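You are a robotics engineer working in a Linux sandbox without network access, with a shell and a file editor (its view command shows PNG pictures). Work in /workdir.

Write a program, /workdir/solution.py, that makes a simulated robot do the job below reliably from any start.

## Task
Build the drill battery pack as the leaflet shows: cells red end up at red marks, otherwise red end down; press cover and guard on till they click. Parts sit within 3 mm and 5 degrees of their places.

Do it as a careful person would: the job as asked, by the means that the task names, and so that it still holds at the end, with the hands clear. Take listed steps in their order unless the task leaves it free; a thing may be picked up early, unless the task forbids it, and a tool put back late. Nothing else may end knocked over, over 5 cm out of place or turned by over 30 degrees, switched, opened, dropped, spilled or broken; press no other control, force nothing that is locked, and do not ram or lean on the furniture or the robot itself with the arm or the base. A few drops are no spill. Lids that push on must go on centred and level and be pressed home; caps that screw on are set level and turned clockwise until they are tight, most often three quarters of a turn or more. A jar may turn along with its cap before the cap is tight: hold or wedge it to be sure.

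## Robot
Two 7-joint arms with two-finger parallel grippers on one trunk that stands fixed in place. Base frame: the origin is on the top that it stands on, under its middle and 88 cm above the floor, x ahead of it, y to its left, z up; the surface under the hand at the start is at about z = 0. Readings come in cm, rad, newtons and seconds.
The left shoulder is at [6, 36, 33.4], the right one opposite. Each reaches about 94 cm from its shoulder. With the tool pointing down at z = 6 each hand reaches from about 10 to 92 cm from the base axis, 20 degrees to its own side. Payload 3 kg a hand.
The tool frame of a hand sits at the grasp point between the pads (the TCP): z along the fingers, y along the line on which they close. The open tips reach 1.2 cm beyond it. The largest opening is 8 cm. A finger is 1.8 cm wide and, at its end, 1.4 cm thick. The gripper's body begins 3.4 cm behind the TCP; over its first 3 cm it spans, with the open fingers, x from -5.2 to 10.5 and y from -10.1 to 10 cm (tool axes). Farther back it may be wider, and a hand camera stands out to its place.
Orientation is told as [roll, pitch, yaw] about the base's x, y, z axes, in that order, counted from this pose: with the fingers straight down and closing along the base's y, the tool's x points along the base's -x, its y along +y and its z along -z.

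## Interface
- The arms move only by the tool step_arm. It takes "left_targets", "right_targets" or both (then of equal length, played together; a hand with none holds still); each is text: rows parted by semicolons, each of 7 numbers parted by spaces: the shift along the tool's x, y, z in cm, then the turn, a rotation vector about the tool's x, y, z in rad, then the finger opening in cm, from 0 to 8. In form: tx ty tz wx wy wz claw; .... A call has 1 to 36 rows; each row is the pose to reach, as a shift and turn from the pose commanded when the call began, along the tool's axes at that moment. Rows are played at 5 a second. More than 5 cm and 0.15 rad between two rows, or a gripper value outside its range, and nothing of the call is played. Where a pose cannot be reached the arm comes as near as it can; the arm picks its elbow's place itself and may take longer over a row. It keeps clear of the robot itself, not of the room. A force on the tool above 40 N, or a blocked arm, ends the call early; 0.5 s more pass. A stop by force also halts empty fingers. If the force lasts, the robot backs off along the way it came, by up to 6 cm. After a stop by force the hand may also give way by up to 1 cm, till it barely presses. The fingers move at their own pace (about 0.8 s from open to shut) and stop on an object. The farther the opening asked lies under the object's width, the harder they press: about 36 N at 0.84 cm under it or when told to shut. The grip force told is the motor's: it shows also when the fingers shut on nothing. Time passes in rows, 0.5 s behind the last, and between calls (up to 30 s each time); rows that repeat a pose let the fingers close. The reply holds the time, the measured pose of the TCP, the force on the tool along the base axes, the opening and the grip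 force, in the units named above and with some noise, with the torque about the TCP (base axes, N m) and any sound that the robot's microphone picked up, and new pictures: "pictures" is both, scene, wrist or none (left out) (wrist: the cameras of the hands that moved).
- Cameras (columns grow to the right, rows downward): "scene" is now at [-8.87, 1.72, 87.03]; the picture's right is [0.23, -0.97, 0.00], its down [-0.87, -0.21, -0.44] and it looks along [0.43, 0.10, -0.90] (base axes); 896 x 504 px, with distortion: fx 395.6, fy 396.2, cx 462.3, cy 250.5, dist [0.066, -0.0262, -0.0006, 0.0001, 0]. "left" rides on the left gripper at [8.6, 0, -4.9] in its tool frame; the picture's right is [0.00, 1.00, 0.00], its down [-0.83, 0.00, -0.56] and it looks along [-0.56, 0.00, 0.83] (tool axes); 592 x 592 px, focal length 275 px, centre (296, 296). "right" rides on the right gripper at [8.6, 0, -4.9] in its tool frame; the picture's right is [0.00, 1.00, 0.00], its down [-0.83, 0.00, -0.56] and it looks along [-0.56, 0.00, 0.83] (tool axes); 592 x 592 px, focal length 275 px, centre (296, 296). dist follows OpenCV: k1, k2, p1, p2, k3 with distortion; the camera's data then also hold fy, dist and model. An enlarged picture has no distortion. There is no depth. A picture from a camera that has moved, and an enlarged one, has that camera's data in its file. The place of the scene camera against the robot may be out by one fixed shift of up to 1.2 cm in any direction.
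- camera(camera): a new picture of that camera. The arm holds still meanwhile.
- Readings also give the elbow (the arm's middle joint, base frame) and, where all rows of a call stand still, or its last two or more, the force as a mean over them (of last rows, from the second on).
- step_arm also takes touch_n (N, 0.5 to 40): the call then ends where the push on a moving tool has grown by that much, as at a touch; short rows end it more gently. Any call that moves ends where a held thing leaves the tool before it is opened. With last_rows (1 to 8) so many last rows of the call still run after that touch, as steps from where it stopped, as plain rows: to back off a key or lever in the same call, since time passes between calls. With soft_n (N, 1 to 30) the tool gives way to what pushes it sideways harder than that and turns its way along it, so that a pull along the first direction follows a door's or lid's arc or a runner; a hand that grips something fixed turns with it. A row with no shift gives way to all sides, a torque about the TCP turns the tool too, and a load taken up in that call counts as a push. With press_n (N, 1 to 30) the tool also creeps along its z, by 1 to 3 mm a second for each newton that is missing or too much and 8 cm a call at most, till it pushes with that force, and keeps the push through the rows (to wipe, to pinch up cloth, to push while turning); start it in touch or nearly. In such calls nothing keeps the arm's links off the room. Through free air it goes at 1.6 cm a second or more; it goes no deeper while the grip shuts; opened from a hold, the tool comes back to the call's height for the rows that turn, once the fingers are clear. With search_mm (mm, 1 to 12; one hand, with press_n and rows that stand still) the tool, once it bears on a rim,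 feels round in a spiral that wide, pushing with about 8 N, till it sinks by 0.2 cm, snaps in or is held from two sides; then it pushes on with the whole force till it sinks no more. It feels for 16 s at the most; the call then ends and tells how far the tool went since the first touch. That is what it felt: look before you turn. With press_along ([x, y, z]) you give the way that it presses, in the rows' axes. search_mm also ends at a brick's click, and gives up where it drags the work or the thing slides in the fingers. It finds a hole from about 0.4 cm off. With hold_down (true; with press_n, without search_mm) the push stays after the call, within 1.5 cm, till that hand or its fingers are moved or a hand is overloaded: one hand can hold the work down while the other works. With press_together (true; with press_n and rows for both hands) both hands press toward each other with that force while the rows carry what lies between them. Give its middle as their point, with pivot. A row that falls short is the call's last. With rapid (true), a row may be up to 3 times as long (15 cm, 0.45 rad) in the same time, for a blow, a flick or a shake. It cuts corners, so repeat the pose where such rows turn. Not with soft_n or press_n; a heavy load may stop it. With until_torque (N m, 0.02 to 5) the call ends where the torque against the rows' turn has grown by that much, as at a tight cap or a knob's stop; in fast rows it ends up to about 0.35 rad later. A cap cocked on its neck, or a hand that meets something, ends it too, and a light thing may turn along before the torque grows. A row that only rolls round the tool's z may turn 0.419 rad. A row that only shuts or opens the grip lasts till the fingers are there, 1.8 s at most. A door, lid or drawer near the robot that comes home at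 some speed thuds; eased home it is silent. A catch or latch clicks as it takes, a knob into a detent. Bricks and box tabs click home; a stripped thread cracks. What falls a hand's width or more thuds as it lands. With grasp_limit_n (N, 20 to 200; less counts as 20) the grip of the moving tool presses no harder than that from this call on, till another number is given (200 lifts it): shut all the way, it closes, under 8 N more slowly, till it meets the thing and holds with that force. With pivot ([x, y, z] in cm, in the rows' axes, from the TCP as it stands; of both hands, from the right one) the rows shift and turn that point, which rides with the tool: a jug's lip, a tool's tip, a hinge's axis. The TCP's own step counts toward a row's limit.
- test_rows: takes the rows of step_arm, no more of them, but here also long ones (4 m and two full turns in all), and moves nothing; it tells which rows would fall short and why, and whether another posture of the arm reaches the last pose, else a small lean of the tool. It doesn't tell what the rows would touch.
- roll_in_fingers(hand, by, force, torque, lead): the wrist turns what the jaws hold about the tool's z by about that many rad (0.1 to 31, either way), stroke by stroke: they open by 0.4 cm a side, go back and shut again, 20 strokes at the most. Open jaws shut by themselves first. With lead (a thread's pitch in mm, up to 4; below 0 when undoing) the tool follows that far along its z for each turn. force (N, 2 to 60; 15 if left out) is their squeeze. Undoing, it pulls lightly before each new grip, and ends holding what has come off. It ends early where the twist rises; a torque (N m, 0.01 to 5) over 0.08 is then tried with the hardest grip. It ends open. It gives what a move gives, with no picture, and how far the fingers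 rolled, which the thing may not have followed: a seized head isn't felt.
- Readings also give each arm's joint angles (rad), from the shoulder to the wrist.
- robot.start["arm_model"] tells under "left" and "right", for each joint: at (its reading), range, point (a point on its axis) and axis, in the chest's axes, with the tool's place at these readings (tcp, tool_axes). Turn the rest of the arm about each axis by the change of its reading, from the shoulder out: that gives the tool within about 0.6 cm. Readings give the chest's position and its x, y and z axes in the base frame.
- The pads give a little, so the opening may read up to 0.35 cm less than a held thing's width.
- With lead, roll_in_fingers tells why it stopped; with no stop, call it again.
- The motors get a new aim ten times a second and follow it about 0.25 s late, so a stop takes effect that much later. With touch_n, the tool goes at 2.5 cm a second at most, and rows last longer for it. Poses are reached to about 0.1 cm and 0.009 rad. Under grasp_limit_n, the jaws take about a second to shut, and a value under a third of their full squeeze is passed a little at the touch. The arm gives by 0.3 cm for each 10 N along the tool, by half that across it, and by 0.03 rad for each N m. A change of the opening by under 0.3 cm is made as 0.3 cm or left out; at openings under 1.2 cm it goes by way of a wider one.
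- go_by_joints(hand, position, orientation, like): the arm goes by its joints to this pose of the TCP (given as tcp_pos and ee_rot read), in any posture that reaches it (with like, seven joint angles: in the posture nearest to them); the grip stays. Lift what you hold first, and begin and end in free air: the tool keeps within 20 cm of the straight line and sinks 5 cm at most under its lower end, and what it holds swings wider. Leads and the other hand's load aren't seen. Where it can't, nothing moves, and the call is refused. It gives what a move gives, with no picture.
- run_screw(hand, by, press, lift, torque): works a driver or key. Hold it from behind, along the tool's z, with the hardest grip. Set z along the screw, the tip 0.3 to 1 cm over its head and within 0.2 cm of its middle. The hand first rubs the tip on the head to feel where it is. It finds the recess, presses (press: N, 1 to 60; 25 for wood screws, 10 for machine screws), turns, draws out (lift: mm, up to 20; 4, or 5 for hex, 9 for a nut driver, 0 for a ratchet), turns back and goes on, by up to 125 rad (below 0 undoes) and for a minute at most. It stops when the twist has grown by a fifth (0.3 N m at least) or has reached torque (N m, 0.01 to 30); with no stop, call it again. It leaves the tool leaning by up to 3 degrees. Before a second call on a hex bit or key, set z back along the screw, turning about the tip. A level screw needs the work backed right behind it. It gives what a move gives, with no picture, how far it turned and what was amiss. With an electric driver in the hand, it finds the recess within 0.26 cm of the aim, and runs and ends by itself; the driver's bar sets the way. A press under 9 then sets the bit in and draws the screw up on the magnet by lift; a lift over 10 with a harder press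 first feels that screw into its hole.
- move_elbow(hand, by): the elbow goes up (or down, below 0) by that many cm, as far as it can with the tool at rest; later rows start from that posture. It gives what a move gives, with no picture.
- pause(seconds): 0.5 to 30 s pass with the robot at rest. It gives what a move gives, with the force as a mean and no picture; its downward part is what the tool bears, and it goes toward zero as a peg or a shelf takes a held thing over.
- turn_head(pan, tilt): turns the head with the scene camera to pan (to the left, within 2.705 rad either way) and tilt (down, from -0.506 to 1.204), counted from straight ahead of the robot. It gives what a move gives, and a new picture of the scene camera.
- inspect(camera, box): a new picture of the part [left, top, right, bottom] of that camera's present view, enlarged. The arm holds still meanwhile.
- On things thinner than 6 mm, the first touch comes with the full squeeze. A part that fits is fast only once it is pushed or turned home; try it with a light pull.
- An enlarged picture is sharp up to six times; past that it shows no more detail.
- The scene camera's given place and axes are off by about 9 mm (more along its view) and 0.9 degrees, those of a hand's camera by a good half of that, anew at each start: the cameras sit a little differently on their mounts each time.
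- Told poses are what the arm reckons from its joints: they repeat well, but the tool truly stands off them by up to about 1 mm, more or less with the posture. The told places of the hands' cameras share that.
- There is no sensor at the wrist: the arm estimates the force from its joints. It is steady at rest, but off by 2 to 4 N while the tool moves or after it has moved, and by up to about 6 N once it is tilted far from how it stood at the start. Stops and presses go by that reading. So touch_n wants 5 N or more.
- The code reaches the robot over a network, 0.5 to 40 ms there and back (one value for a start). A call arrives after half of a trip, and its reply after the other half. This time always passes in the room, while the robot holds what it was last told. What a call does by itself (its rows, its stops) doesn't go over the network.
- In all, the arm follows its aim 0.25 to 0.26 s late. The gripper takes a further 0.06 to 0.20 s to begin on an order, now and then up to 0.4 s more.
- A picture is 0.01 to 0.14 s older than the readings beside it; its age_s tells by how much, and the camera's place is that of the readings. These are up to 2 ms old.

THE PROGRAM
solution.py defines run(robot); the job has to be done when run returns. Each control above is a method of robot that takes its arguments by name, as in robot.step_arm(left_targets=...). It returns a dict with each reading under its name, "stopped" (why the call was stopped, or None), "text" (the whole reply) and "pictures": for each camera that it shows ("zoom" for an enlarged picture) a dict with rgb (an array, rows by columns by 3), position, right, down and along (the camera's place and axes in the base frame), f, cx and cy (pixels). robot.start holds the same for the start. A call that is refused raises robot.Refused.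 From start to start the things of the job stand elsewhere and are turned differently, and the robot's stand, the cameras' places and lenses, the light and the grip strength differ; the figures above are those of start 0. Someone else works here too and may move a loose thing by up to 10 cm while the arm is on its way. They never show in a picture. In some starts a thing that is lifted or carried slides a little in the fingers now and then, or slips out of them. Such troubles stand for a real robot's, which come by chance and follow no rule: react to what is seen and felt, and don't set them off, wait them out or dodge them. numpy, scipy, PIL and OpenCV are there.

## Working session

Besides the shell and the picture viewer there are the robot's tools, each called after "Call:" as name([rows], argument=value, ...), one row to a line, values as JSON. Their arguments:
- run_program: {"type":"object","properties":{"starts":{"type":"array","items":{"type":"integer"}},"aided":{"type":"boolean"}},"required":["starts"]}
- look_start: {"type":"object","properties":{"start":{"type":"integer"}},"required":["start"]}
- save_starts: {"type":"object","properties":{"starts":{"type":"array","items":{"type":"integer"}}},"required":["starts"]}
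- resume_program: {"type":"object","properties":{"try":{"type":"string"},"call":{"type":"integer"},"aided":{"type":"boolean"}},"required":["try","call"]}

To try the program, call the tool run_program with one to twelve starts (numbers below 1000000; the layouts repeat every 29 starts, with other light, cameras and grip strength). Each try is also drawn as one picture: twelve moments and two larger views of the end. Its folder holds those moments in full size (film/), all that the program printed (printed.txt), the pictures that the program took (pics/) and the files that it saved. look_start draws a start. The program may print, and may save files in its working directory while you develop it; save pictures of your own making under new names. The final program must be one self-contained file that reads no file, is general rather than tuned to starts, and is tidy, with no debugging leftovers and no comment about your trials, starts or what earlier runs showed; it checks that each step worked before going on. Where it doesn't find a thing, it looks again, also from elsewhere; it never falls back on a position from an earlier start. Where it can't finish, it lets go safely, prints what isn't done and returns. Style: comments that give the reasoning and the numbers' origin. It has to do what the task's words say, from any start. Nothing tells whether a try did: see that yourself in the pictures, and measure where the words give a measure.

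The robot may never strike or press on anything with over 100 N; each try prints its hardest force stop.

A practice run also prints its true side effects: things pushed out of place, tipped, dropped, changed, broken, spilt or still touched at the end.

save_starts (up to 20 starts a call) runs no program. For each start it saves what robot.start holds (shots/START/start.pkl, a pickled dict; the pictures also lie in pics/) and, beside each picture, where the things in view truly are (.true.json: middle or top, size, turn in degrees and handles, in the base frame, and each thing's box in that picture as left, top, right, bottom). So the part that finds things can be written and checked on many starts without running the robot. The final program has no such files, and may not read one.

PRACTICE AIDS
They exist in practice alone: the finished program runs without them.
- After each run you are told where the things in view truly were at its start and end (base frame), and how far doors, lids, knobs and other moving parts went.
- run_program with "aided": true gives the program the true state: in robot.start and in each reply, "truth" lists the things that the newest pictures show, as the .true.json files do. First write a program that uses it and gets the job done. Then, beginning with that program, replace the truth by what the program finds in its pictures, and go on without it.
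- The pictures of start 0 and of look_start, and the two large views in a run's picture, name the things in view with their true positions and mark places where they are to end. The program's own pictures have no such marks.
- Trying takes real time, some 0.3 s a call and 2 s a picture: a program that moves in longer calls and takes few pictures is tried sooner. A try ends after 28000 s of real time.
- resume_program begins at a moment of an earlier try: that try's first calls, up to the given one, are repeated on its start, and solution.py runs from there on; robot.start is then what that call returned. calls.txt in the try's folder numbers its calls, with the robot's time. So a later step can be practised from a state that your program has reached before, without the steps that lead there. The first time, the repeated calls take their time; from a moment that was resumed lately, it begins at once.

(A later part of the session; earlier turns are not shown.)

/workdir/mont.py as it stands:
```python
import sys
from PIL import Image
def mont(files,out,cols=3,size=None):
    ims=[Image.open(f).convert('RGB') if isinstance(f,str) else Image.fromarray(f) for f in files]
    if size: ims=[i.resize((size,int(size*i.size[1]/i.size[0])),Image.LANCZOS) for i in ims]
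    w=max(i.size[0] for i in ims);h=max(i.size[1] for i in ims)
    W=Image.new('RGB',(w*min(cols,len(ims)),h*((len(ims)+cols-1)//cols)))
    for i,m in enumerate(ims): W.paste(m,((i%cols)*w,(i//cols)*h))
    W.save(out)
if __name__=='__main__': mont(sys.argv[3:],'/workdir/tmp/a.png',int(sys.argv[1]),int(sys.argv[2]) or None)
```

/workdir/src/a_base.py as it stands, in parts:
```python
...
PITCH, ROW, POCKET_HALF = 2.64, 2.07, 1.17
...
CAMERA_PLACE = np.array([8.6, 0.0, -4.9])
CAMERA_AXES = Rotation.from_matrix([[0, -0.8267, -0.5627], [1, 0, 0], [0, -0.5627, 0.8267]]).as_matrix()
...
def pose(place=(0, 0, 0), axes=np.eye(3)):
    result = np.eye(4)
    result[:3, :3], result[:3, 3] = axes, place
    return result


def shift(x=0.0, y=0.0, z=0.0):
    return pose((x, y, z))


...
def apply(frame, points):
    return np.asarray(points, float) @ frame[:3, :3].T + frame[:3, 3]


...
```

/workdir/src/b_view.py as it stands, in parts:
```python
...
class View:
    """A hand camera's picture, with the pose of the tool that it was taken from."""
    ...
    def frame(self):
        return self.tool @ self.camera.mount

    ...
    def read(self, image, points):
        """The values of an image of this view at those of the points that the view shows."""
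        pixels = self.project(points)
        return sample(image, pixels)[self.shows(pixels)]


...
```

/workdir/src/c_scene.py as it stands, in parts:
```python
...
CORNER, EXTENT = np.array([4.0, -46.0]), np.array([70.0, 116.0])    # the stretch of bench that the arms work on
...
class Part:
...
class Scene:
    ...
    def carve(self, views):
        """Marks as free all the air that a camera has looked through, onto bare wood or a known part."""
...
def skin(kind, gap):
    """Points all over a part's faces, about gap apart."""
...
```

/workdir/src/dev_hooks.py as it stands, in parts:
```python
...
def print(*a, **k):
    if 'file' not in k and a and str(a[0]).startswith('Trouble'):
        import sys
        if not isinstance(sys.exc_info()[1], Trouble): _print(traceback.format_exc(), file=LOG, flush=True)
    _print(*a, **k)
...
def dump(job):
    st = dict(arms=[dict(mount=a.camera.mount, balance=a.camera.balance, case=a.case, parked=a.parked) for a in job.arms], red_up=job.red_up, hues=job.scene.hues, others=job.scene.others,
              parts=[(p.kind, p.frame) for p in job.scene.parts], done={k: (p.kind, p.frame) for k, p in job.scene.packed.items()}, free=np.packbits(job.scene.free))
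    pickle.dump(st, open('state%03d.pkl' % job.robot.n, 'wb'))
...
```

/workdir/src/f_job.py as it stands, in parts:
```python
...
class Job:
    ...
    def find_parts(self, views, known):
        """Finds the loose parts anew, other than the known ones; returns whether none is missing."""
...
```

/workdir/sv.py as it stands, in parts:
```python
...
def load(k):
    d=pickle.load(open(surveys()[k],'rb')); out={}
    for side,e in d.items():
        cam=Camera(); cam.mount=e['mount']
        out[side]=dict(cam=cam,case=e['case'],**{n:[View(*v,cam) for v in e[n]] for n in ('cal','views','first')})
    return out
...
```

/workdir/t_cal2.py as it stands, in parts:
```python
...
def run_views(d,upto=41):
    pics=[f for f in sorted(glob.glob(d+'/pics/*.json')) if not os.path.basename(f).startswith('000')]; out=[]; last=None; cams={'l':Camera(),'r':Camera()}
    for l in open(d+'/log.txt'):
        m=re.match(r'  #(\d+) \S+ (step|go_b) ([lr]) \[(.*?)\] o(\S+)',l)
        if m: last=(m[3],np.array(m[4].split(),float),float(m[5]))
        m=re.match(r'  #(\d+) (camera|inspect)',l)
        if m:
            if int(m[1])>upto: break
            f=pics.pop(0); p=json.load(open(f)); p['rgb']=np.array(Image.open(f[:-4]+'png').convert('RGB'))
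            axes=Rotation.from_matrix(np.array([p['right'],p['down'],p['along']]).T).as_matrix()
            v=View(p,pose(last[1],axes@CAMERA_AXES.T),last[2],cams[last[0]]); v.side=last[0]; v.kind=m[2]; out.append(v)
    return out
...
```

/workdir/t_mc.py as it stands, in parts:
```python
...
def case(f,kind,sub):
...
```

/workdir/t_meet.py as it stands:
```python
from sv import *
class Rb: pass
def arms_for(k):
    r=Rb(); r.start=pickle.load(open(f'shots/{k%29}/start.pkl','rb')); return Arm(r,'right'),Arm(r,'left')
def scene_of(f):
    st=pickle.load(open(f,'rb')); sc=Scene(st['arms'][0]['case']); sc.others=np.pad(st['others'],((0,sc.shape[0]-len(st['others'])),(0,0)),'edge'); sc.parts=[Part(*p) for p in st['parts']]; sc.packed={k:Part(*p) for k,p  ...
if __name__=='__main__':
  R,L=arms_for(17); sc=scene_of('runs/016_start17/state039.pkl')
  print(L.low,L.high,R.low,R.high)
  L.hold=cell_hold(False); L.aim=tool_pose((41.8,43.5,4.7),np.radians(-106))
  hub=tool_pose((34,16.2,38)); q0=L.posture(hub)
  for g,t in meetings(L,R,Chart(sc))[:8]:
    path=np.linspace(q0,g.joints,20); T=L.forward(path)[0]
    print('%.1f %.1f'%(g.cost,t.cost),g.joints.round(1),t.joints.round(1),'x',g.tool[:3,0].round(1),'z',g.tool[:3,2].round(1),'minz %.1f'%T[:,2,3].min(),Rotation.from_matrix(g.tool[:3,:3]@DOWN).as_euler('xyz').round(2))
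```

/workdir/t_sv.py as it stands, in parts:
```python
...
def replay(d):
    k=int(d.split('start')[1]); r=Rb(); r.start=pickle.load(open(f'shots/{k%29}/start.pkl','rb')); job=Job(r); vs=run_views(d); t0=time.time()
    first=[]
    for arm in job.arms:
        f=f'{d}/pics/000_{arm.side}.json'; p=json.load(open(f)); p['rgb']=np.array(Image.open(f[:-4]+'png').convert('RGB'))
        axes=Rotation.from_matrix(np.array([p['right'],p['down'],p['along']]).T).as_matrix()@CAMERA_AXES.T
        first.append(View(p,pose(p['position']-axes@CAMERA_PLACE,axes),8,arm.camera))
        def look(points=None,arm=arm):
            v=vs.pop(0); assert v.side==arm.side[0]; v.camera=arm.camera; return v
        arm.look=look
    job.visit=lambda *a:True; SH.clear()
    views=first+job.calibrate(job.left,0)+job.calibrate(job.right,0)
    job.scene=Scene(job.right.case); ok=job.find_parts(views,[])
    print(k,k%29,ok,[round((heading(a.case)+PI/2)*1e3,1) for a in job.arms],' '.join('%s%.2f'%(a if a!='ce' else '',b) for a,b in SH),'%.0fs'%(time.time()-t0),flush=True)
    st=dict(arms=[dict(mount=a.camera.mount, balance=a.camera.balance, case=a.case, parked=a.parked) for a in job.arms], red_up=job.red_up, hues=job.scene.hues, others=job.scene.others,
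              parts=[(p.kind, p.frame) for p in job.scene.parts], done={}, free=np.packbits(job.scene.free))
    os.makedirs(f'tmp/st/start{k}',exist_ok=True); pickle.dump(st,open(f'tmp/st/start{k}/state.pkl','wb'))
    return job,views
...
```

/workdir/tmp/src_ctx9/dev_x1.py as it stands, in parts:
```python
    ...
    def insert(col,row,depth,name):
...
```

View /workdir/tmp/a.png

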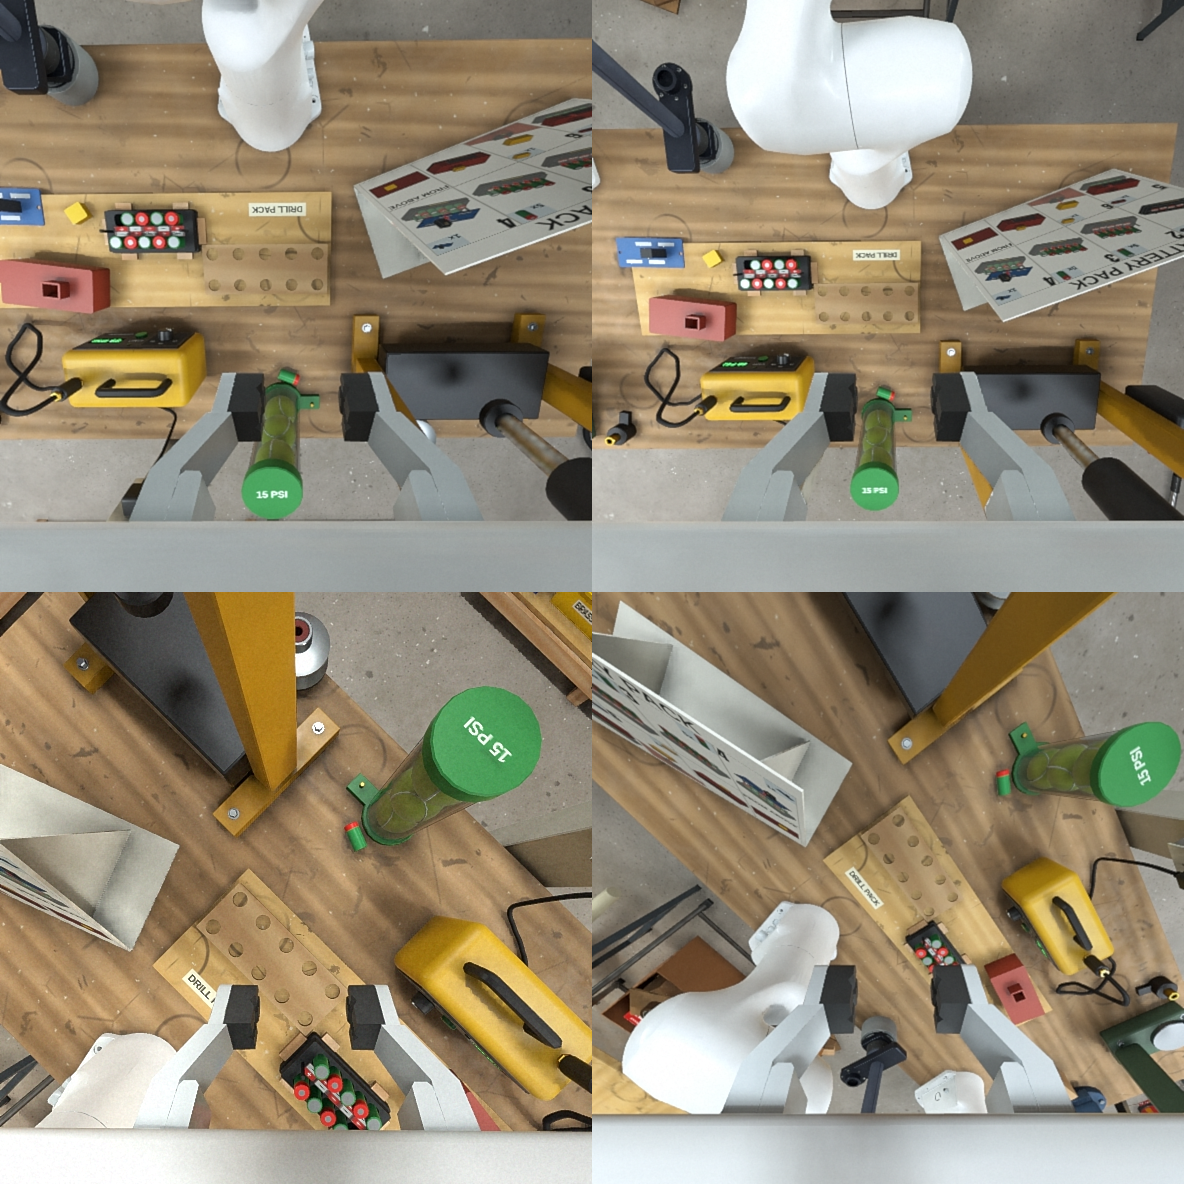

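```bash
cd /workdir && cat t_cal2.py | head -30; cat sv.py | head -30; cat > tmp/mk3.py <<'EOF'
# mk3.py rundir ncells first_later_pic : replays the survey, then finds parts anew in the late wide views
import sys; sys.path.insert(0,'/workdir')
from t_sv import *
d=sys.argv[1]; n=int(sys.argv[2]); first=int(sys.argv[3]); last=int(sys.argv[4])
job,views=replay(d); sc=job.scene
late=[]
for f in sorted(glob.glob(d+'/pics/*.json')):
    name=os.path.basename(f)[:-5]; k,side=name.split('_')
    if side in('left','right') and first<=int(k)<=last:
        p=json.load(open(f)); p['rgb']=np.array(Image.open(f[:-4]+'png').convert('RGB'))
        axes=Rotation.from_matrix(np.array([p['right'],p['down'],p['along']]).T).as_matrix()@CAMERA_AXES.T
        late.append(View(p,pose(p['position']-axes@CAMERA_PLACE,axes),8,getattr(job,side).camera))
steps=[(c,r) for r in (1,-1) for c in range(-2,3)][:10-n]
sc.packed={(c,r):Part('cell',sc.case@shift(c*PITCH,r*ROW,0.15)) for c,r in steps}
print(len(late),job.find_parts(late,[]))
print([(p.kind,p.frame[:3,3].round(1),p.frame[:3,2].round(2)) for p in sc.parts])
f='tmp/st/start%s/state.pkl'%d.split('start')[1]; st=pickle.load(open(f,'rb'))
st['done']={k:(p.kind,p.frame) for k,p in sc.packed.items()}; st['others']=sc.others; st['parts']=[(p.kind,p.frame) for p in sc.parts]; st['free']=np.packbits(sc.free)
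pickle.dump(st,open(f,'wb'))
EOF
timeout 550 python tmp/mk3.py runs/046_start351 1 522 547
```

```text
from t_meet import *
import json,re
from PIL import Image
def run_views(d,upto=41):
    pics=[f for f in sorted(glob.glob(d+'/pics/*.json')) if not os.path.basename(f).startswith('000')]; out=[]; last=None; cams={'l':Camera(),'r':Camera()}
    for l in open(d+'/log.txt'):
        m=re.match(r'  #(\d+) \S+ (step|go_b) ([lr]) \[(.*?)\] o(\S+)',l)
        if m: last=(m[3],np.array(m[4].split(),float),float(m[5]))
        m=re.match(r'  #(\d+) (camera|inspect)',l)
        if m:
            if int(m[1])>upto: break
            f=pics.pop(0); p=json.load(open(f)); p['rgb']=np.array(Image.open(f[:-4]+'png').convert('RGB'))
            axes=Rotation.from_matrix(np.array([p['right'],p['down'],p['along']]).T).as_matrix()
            v=View(p,pose(last[1],axes@CAMERA_AXES.T),last[2],cams[last[0]]); v.side=last[0]; v.kind=m[2]; out.append(v)
    return out
if __name__=='__main__':
  for d in sorted(glob.glob('runs/02[012]_*')):
    vs=run_views(d); txt=d[-7:]
    for side in 'lr':
        V=[v for v in vs if v.side==side]; cam=V[0].camera; S=[]
        case=find_case(V[0],V[0].tool[:2,3]-(6,0),30); res=[]
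        for n,v in enumerate(V):
            if n>3 and not v.shows(v.project(apply(case,block((-8,8),(-4,4),(0,0),20)))).all(): continue
            rough=find_case(v,case[:2,3],10)
            if rough is None: continue
            seen,sh=fit_part([v],'case',rough,[1,1,1,.1,.1,.1],(0.5,0.25,0.12,0.08)); S.append((v,inverse(v.frame)@seen)); case,miss=calibrate(cam,S)
            if n==3: res.append('%5.1f m%.2f'%((heading(case)+PI/2)*1e3,miss))
        txt+='  %s: %s -> %5.1f m%.2f n%d %s'%(side,res[0],(heading(case)+PI/2)*1e3,miss,len(S),(case[:3,3]-(27.8,round((case[1,3]-3)/5)*5+3,3.3)).round(2))
    print(txt,flush=True)
import pickle,glob,sys,time,os
exec(''.join(open(f).read() for f in sorted(glob.glob('/workdir/src/[a-e]_*.py'))))
from mont import mont
np.set_printoptions(precision=3,suppress=True,linewidth=200)
NOM=pose(CAMERA_PLACE,CAMERA_AXES)
def surveys():
    out={}
    for f in sorted(glob.glob('/workdir/runs/*/survey.pkl')):
        if int(f.split('/')[-2][:3])>=13: out[int(f.split('start')[-1].split('/')[0])]=f
    return out
def load(k):
    d=pickle.load(open(surveys()[k],'rb')); out={}
    for side,e in d.items():
        cam=Camera(); cam.mount=e['mount']
        out[side]=dict(cam=cam,case=e['case'],**{n:[View(*v,cam) for v in e[n]] for n in ('cal','views','first')})
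    return out
def draw(v,kind,frame,k=2,col=(0,255,255),im=None):
    if im is None: im=cv2.resize(v.raw,None,fx=k,fy=k,interpolation=cv2.INTER_CUBIC)
    for p,_,_ in outline_of(kind,apply(inverse(frame),v.frame[:3,3]),v.focal):
        for u in (v.project(apply(frame,p))+.5)*k:
            if abs(u).max()<1e4: cv2.circle(im,(int(u[0]),int(u[1])),1,col,-1)
    return im

def saved(run,name,mount=None):
    pic,tool,op,m=pickle.load(open(f'/workdir/runs/{run}/{name}.pkl','rb'))
    cam=Camera(); cam.mount=m if mount is None else mount
    return View(pic,tool,op,cam)Traceback (most recent call last):
  File "/workdir/tmp/mk3.py", line 5, in <module>
    job,views=replay(d); sc=job.scene
              ~~~~~~^^^
  File "/workdir/t_sv.py", line 9, in replay
    k=int(d.split('start')[1]); r=Rb(); r.start=pickle.load(open(f'shots/{k%29}/start.pkl','rb')); job=Job(r); vs=run_views(d); t0=time.time()
                                                                                                                  ~~~~~~~~~^^^
  File "/workdir/t_cal2.py", line 6, in run_views
    for l in open(d+'/log.txt'):
             ~~~~^^^^^^^^^^^^^^
FileNotFoundError: [Errno 2] No such file or directory: 'runs/046_start351/log.txt'
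```

```bash
cd /workdir && python - <<'EOF'
s=open('tmp/mk3.py').read()
s=s.replace("job,views=replay(d)","""import t_sv
def rv(d):
    out=[]; side='l'
    for f in sorted(glob.glob(d+'/pics/*.json')):
        k,name=os.path.basename(f)[:-5].split('_')
        if not 0<int(k)<70: continue
        if name!='zoom': side=name[0]
        p=json.load(open(f)); p['rgb']=np.array(Image.open(f[:-4]+'png').convert('RGB'))
        axes=Rotation.from_matrix(np.array([p['right'],p['down'],p['along']]).T).as_matrix()@CAMERA_AXES.T
        v=View(p,pose(p['position']-axes@CAMERA_PLACE,axes),8,None); v.side=side; out.append(v)
    return out
t_sv.run_views=rv
job,views=replay(d)""")
open('tmp/mk3.py','w').write(s)
EOF
timeout 550 python tmp/mk3.py runs/046_start351 1 522 547 && cat > tmp/hmz.py <<'EOF'
# hmz.py state x y : enlarged height map round a place
import sys; sys.path.insert(0,'/workdir')
from t_meet import *
ims=[]
for f,x,y in zip(sys.argv[1::3],map(float,sys.argv[2::3]),map(float,sys.argv[3::3])):
    sc=scene_of(f'tmp/st/start{f}/state.pkl'); H=sc.others; K=3
    im=cv2.applyColorMap(np.uint8(np.clip(H/35,0,1)*255),cv2.COLORMAP_JET).copy(); im[H==0]=255
    im=cv2.resize(im,None,fx=K,fy=K,interpolation=cv2.INTER_NEAREST)
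    for p in sc.parts:
        for q in apply(p.frame,skin(p.kind,.3)):
            u=(q[:2]-CORNER)/sc.GRAIN*K; cv2.circle(im,(int(u[1]),int(u[0])),1,(0,0,0),-1)
    for a in range(10,75,5): cv2.line(im,(0,int((a-4)/.15*K)),(9999,int((a-4)/.15*K)),(128,128,128),1)
    for b in range(-40,71,5): cv2.line(im,(int((b+46)/.15*K),0),(int((b+46)/.15*K),9999),(128,128,128),1)
    u=((np.array([x,y])-CORNER)/.15*K).astype(int); im=np.pad(im,((400,400),(400,400),(0,0)))
    ims.append(im[u[0]+100:u[0]+700,u[1]+50:u[1]+750][::-1,::-1])
cv2.imwrite('tmp/a.png',np.hstack(ims))
EOF
python tmp/hmz.py 351 58.7 38.8 306 52 50.7
```

```text
351 3 True [-1.8, -0.2] co0.27 co0.23 co0.84 pl0.94 gu0.87 0.78 0.72 0.74 0.57 0.69 0.75 0.64 0.76 0.77 0.70 0.40 0.38 0.40 0.40 0.36 0.42 0.47 0.32 0.41 50s
10 True
[('cover', array([37.9, -6.1,  0.9]), array([-0.03,  0.  ,  1.  ])), ('plate', array([ 22.7, -16.4,   0.9]), array([0.01, 0.  , 1.  ])), ('guard', array([24.2, -1.3,  0.9]), array([-0., -0.,  1.])), ('cell', array([58.7, 38.7,  1. ]), array([ 0.37,  0.93, -0.  ]))]
```

View /workdir/tmp/a.png

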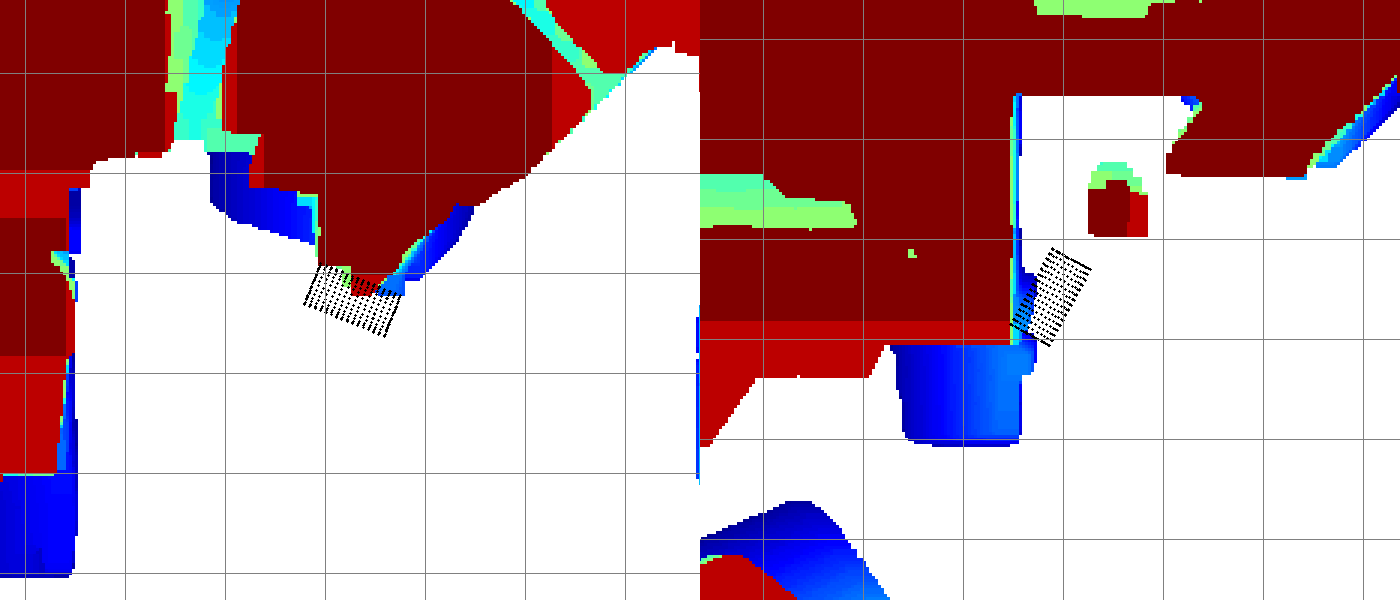

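```bash
cd /workdir && P=runs/046_start351/pics; python mont.py 4 400 $P/179_right.png $P/194_zoom.png $P/200_right.png $P/209_zoom.png $P/214_right.png $P/222_right.png $P/261_zoom.png $P/272_zoom.png $P/285_right.png $P/293_zoom.png $P/303_right.png $P/319_left.png; sed -n 150,200p runs/046_start351/calls.txt | cut -c1-60 | tr '\n' ';'
```

```text
150 258.6 s step_arm;151 258.6 s camera;152 259.1 s test_rows;153 262.2 s step_arm;154 263.3 s step_arm;155 263.4 s test_rows;156 264.9 s step_arm;157 265.0 s test_rows;158 266.3 s step_arm;159 266.3 s test_rows;160 267.6 s step_arm;161 272.2 s go_by_joints;162 274.3 s step_arm;163 274.3 s inspect;164 277.9 s step_arm;165 279.0 s step_arm;166 280.7 s step_arm;167 285.8 s go_by_joints;168 286.9 s step_arm;169 286.9 s camera;170 287.3 s test_rows;171 290.4 s step_arm;172 291.5 s step_arm;173 291.7 s test_rows;174 293.2 s step_arm;175 297.2 s go_by_joints;176 303.3 s go_by_joints;177 303.3 s inspect;178 303.4 s test_rows;179 304.9 s step_arm;180 309.5 s go_by_joints;181 309.5 s camera;182 311.7 s go_by_joints;183 311.7 s camera;184 314.0 s go_by_joints;185 314.0 s camera;186 319.0 s go_by_joints;187 319.0 s camera;188 321.2 s go_by_joints;189 321.2 s camera;190 334.1 s go_by_joints;191 335.4 s go_by_joints;192 338.4 s go_by_joints;193 340.2 s go_by_joints;194 341.7 s step_arm;195 341.7 s camera;196 342.2 s test_rows;197 345.3 s step_arm;198 346.6 s step_arm;199 346.9 s test_rows;200 348.4 s step_arm;
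```

View /workdir/tmp/a.png

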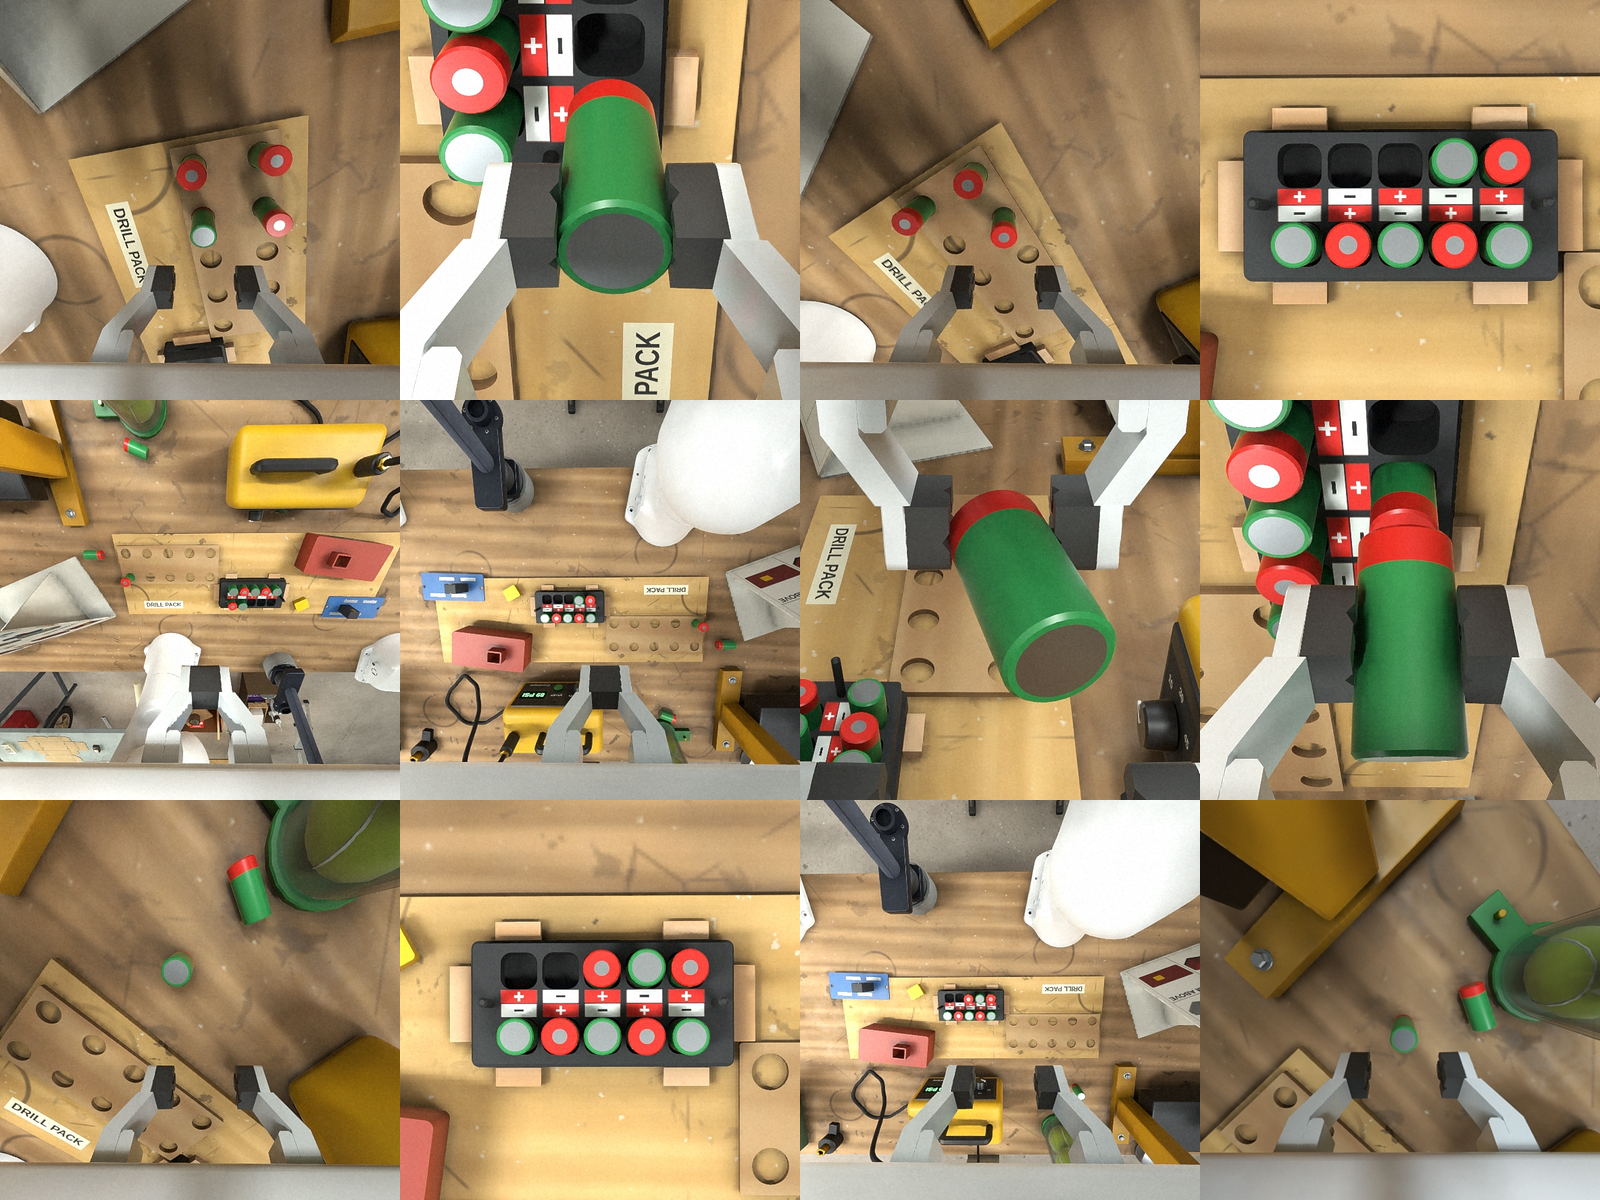

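```bash
cd /workdir && python - <<'EOF'
s=open('tmp/mk3.py').read()
s=s.replace("late=[]\n","late=[]; extra=[]\n").replace("first<=int(k)<=last:","(first<=int(k)<=last or k in sys.argv[5:]):").replace("late.append(","(extra if k in sys.argv[5:] else late).append(").replace("print([(p.kind","sc.carve(extra)\nprint([(p.kind")
open('tmp/mk3.py','w').write(s)
EOF
timeout 550 python tmp/mk3.py runs/046_start351 1 522 547 285 319 337 355 388 420 214 216 375 377 408 410 && python tmp/hmz.py 351 58.7 38.8 && python t_why2.py 351 58.7 38.8 | head -5
```

```text
351 3 True [-1.8, -0.2] co0.27 co0.23 co0.84 pl0.94 gu0.87 0.78 0.72 0.74 0.57 0.69 0.75 0.64 0.76 0.77 0.70 0.40 0.38 0.40 0.40 0.36 0.42 0.47 0.32 0.41 51s
10 True
[('cover', array([37.9, -6.1,  0.9]), array([-0.03,  0.  ,  1.  ])), ('plate', array([ 22.7, -16.4,   0.9]), array([0.01, 0.  , 1.  ])), ('guard', array([24.2, -1.3,  0.9]), array([-0., -0.,  1.])), ('cell', array([58.7, 38.7,  1. ]), array([ 0.37,  0.93, -0.  ]))]
54.7 hold 4.7+0.0 gap 8.0 [55.9 38.   1.9] z [ 0.15  0.55 -0.82] x [-0.4 -0.7 -0.6] fing 0 {'cam': 1, 'box': 3, 'flange': 3, 'body': 0} r crowd 0.0 strain None link None | l crowd 0.0 strain 1.2 link 2
54.8 hold 4.7+0.0 gap 8.0 [55.9 38.3  1.9] z [ 0.19  0.53 -0.82] x [-0.4 -0.7 -0.6] fing 0 {'cam': 1, 'box': 3, 'flange': 4, 'body': 0} r crowd 0.0 strain None link None | l crowd 0.0 strain 1.2 link 2
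54.8 hold 4.7+0.0 gap 8.0 [56.  37.8  1.9] z [ 0.11  0.56 -0.82] x [-0.3 -0.8 -0.6] fing 0 {'cam': 1, 'box': 3, 'flange': 3, 'body': 0} r crowd 0.0 strain None link None | l crowd 0.0 strain 1.2 link 1
54.9 hold 4.7+0.2 gap 8.0 [55.9 38.5  1.9] z [ 0.24  0.52 -0.82] x [-0.5 -0.7 -0.6] fing 0 {'cam': 1, 'box': 3, 'flange': 4, 'body': 0} r crowd 0.0 strain None link None | l crowd 0.0 strain 1.2 link 3
54.9 hold 4.7+0.2 gap 8.0 [56.1 37.6  1.9] z [ 0.06  0.56 -0.82] x [-0.2 -0.8 -0.6] fing 0 {'cam': 1, 'box': 3, 'flange': 2, 'body': 0} r crowd 0.0 strain None link None | l crowd 0.0 strain 1.3 link 0
```

View /workdir/tmp/a.png

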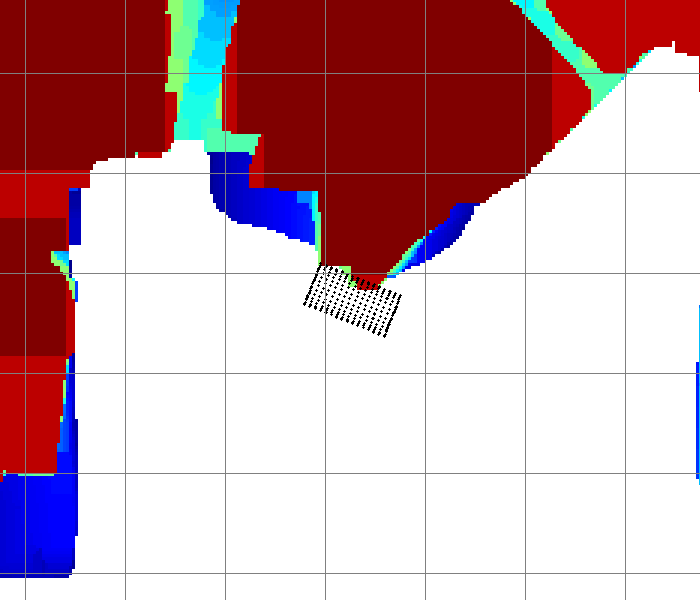

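```bash
cd /workdir && cat tmp/patch1.py | head -20; cat src/dev_hooks.py | sed -n 36,95p; cat t_mc.py
```

```text
def sub(name, *pairs):
    p = 'src/' + name; s = open(p).read()
    for old, new in zip(pairs[::2], pairs[1::2]):
        assert s.count(old) == 1, (name, s.count(old), old)
        s = s.replace(old, new)
    open(p, 'w').write(s)

sub('a_base.py',
"""0, PLATE_THICK, 'blue'), (TOWER_X, TOWER_HALF""", """0, PLATE_THICK, 'blue'),
              (TOWER_X, TOWER_HALF""",
"""0, COVER_TOP, 'red'), (TOWER_X, CHIMNEY_HALF""", """0, COVER_TOP, 'red'),
              (TOWER_X, CHIMNEY_HALF""")

sub('b_view.py',
"""        mode = cv2.INTER_NEAREST if image.dtype == np.uint8 else cv2.INTER_LINEAR
        return cv2.warpPerspective(image, lens @ inverse(self.frame)[:3] @ grid, shape[::-1], flags=cv2.WARP_INVERSE_MAP + mode)
""", """        flags = cv2.WARP_INVERSE_MAP + (cv2.INTER_NEAREST if image.dtype == np.uint8 else cv2.INTER_LINEAR)
        return cv2.warpPerspective(image, lens @ inverse(self.frame)[:3] @ grid, shape[::-1], flags=flags)
""",
"""            mask = np.float32(sum(self.region(apply(self.tool, part)) for part in finger_blocks(self.opening) + [body]) == 0)
    def f(s, *a, **k):
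        if before: before(s, *a)
        r = old(s, *a, **k)
        if after: after(s, r, *a)
        return r
    setattr(cls, name, f)
def d_stand(s): return '%s c%.1f tilt%.2f yaw%.0f' % (s.arm.side[0], s.cost, np.arccos(np.clip(-s.tool[2, 2], -1, 1)), np.degrees(np.arctan2(-s.tool[1, 0], -s.tool[0, 0])))
def dump(job):
    st = dict(arms=[dict(mount=a.camera.mount, balance=a.camera.balance, case=a.case, parked=a.parked) for a in job.arms], red_up=job.red_up, hues=job.scene.hues, others=job.scene.others,
              parts=[(p.kind, p.frame) for p in job.scene.parts], done={k: (p.kind, p.frame) for k, p in job.scene.packed.items()}, free=np.packbits(job.scene.free))
    pickle.dump(st, open('state%03d.pkl' % job.robot.n, 'wb'))
wrap(Job, 'do', lambda s, step: (log('STEP', step, 'after call', s.robot.n, 'cpu %.0f' % time.process_time()), dump(s) if step in ((-2, 1), 'plate', 'cover', 'guard') else 0))
wrap(Job, 'fetch', lambda s, r: log(' route %.1f' % r.cost, r.part.kind, r.part.frame[:3, 3].round(1), r.part.frame[:3, 2].round(2), d_stand(r.pick), 'gap', r.pick.hold.gap, '->', d_stand(r.place)))
wrap(Job, 'shove', lambda s, part, stand, move: log(' SHOVE', part.kind, part.frame[:3, 3], d_stand(stand), stand.tool[:3, 3], stand.tool[:3, 1], move))
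wrap(Job, 'set_aside', lambda s, *a: log(' ASIDE'))
wrap(Job, 'confirm', lambda s, *a: LAST.update(share=0, n=0), lambda s, r, arm, part: log('  confirm %.2f (%d)' % (LAST['share'], LAST['n']), LAST['frame'][:3, 3]-s.seats(part.kind)[0][:3, 3]))
wrap(Job, 'press_home', None, lambda s, r, *a: log('  press_home', r))
wrap(Job, 'find_parts', lambda s, views, known: pickle.dump([pk(v) for v in views], open('views%03d.pkl' % s.robot.n, 'wb')), lambda s, r, views, known: log(' found', r, [(p.kind[:2], *p.frame[:2, 3].round(1).tolist(), round(float(p.frame[2, 2]), 2)) for p in s.scene.parts]))
wrap(Job, 'calibrate', None, lambda s, r, arm, lift: log(' cal', arm.side, arm.case[:3, 3], heading(arm.case), between(pose(CAMERA_PLACE, CAMERA_AXES), arm.camera.mount)))
wrap(Scene, 'refit', None, lambda s, r, view, part: log('  refit %.2f' % r[1], r[0][:3, 3]-part.frame[:3, 3], between(part.frame, r[0])[3:]))
_fit = fit_part
LAST = {}
def fit_part(views, kind, *a, **k):
    r = _fit(views, kind, *a, **k); LAST['share'] = max(LAST.get('share', 0), r[1]); LAST['n'] = LAST.get('n', 0)+1; LAST['view'] = views[-1] if views else None; LAST['frame'] = r[0]; return r
def _held_before(s, viewer, holder): LAST.update(hold=holder.hold.frame, share=0, n=0)
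def _held(s, r, viewer, holder):
    log('  held %.2f (%d)' % (LAST['share'], LAST['n']), holder.hold.frame[:3, 3]-LAST['hold'][:3, 3], Rotation.from_matrix(holder.hold.frame[:3, :3]@LAST['hold'][:3, :3].T).as_rotvec())
    if holder.load.kind != 'cell' or LAST['share'] < .75: pickle.dump((pk(LAST['view']), holder.load.kind, holder.tool@holder.hold.frame), open('held%03d.pkl' % s.robot.n, 'wb'))
wrap(Job, 'find_held', _held_before, _held)
wrap(Job, 'lower', None, lambda s, r, arm, tool: log('  lowered %.2f' % r, between(tool, arm.tool)))
wrap(Arm, 'push', None, lambda s, r, *a: log('  pushed', r, 'part z %.2f' % ((s.tool@(s.hold.frame if s.hold else np.eye(4)))[2, 3]-s.case[2, 3]), s.reply[s.side+'_torque']))
_shown = shown
def _cc(s):
    def shown2(*a):
        r = _shown(*a); LAST['cc'].append(round(float(r), 2)); return r
    LAST['cc'] = []; globals()['shown'] = shown2
def _cc2(s, r): globals()['shown'] = _shown; log('  cells', LAST['cc'], len(r))
wrap(Job, 'check_cells', _cc, _cc2)
_init = Trouble.__init__
def _tr(s, *a): log(' TROUBLE', *a); Exception.__init__(s, *a)
Trouble.__init__ = _tr
STATE = None
def restore(job, st):
    for a, e in zip(job.arms, st['arms']): a.camera.mount, a.camera.balance, a.case, a.parked = e['mount'], e['balance'], e['case'], e['parked']
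    sc = job.scene = Scene(job.right.case); job.red_up = st['red_up']; sc.hues, sc.others = st['hues'], st['others']
    sc.free = np.unpackbits(st['free'])[:sc.free.size].reshape(sc.free.shape).astype(bool)
    sc.parts = [Part(*p) for p in st['parts']]; sc.packed = {k: Part(*p) for k, p in st['done'].items()}
_run = run
def run(robot):
    try: _run(Spy(robot))
    except Exception: log(traceback.format_exc()); raise
    log('END cpu %.0f' % time.process_time())

def resumed(robot, start, state):
    full = pickle.load(open('/workdir/shots/%d/start.pkl' % (start % 29), 'rb'))
    log('start keys', [k for k in full if k not in robot.start], list(robot.start['pictures']))
    for k in full: robot.start.setdefault(k, full[k])
    robot.start['pictures'] = full['pictures']
    job = Job(Spy(robot)); restore(job, pickle.load(open('/workdir/runs/' + state, 'rb')))
    return job
# Monte-Carlo: a part moved by up to 10 cm; can the step still be done (dry run)? t_mc.py seed seconds [kinds]
from t_dry import *
import builtins
seed=int(sys.argv[1]); rng=np.random.default_rng(seed); T=time.time()+float(sys.argv[2]); kinds=sys.argv[3].split(',') if len(sys.argv)>3 and sys.argv[3]!='-v' else ['cell','cell','plate','cover','guard']
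files=[f for f in sorted(glob.glob('runs/0[34][189]_*/state0*.pkl')) if int(f[5:8])>=38 and int(f[-7:-4])<48]
Job.look_down_on=lambda s,p: None
def case(f,kind,sub):
    rng=np.random.default_rng(sub)
    job,k=job_of(f); sc=job.scene
    P=sc.places; sc.others[(P[...,0]<10)&(abs(P[...,1])<24)&(sc.others>20)]=0
    steps=job.steps_left(); cells=[p for p in sc.parts if p.kind=='cell']; rng.shuffle(cells)
    n=int(rng.integers(0,10)) if kind=='cell' else steps.index(kind)
    for st in steps[:n]:
        kd='cell' if st in job.red_up else st
        p=cells.pop() if kd=='cell' else [q for q in sc.parts if q.kind==kd][0]
        sc.parts.remove(p); sc.packed[st]=Part(kd,job.seats(st)[0])
    part=cells[0] if kind=='cell' else [q for q in sc.parts if q.kind==kind][0]
    ch=Chart(sc,[part]); old=part.frame
    for _ in range(50):
        a,d=rng.uniform(0,2*PI),rng.uniform(4,10); xy=old[:2,3]+d*np.array([np.cos(a),np.sin(a)])
        R=old.copy(); R[:3,3]=0
        if kind!='cell': R=turn(z=heading(old))
        R=turn(z=rng.uniform(-.5,.5))@R
        pts=apply(shift(*xy)@R,skin(kind,.5)); z=BOARD_TOP*sc.inside(BOARD,pts).any()-pts[:,2].min()
        fr=shift(*xy,z)@R
        if ch.room(apply(fr,skin(kind,.5))+(0,0,.2),0)>=3: break
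    else: return
    part.frame=fr
    others=[p for p in sc.parts if p.kind==kind and p is not part]
    for p in others: p.kind='cell '; SHAPES['cell ']=SHAPES['cell']
    LOGS.clear(); t0=time.time(); ok=True; C=[]
    fe0=Job.fetch; job.fetch=lambda r:(C.append(round(float(r.cost),1)),fe0(job,r))[1]
    sh0=Job.shove; job.shove=lambda *a:(C.append('shove'),sh0(job,*a))[1]
    try: job.do(steps[n])
    except Trouble as e: ok=False
    print('OK  ' if ok else 'FAIL',f[5:17],kind,sub,'n',n,old[:2,3].round(1),'->',fr[:3,3].round(1),'up' if part.upright else '','h%.0f'%np.degrees(heading(fr)),C,'%.0fs'%(time.time()-t0),LOGS[:1] if not ok else '',flush=True)
if __name__=='__main__':
    while time.time()<T: case(files[rng.integers(len(files))],kinds[rng.integers(len(kinds))],int(rng.integers(1e6)))
```

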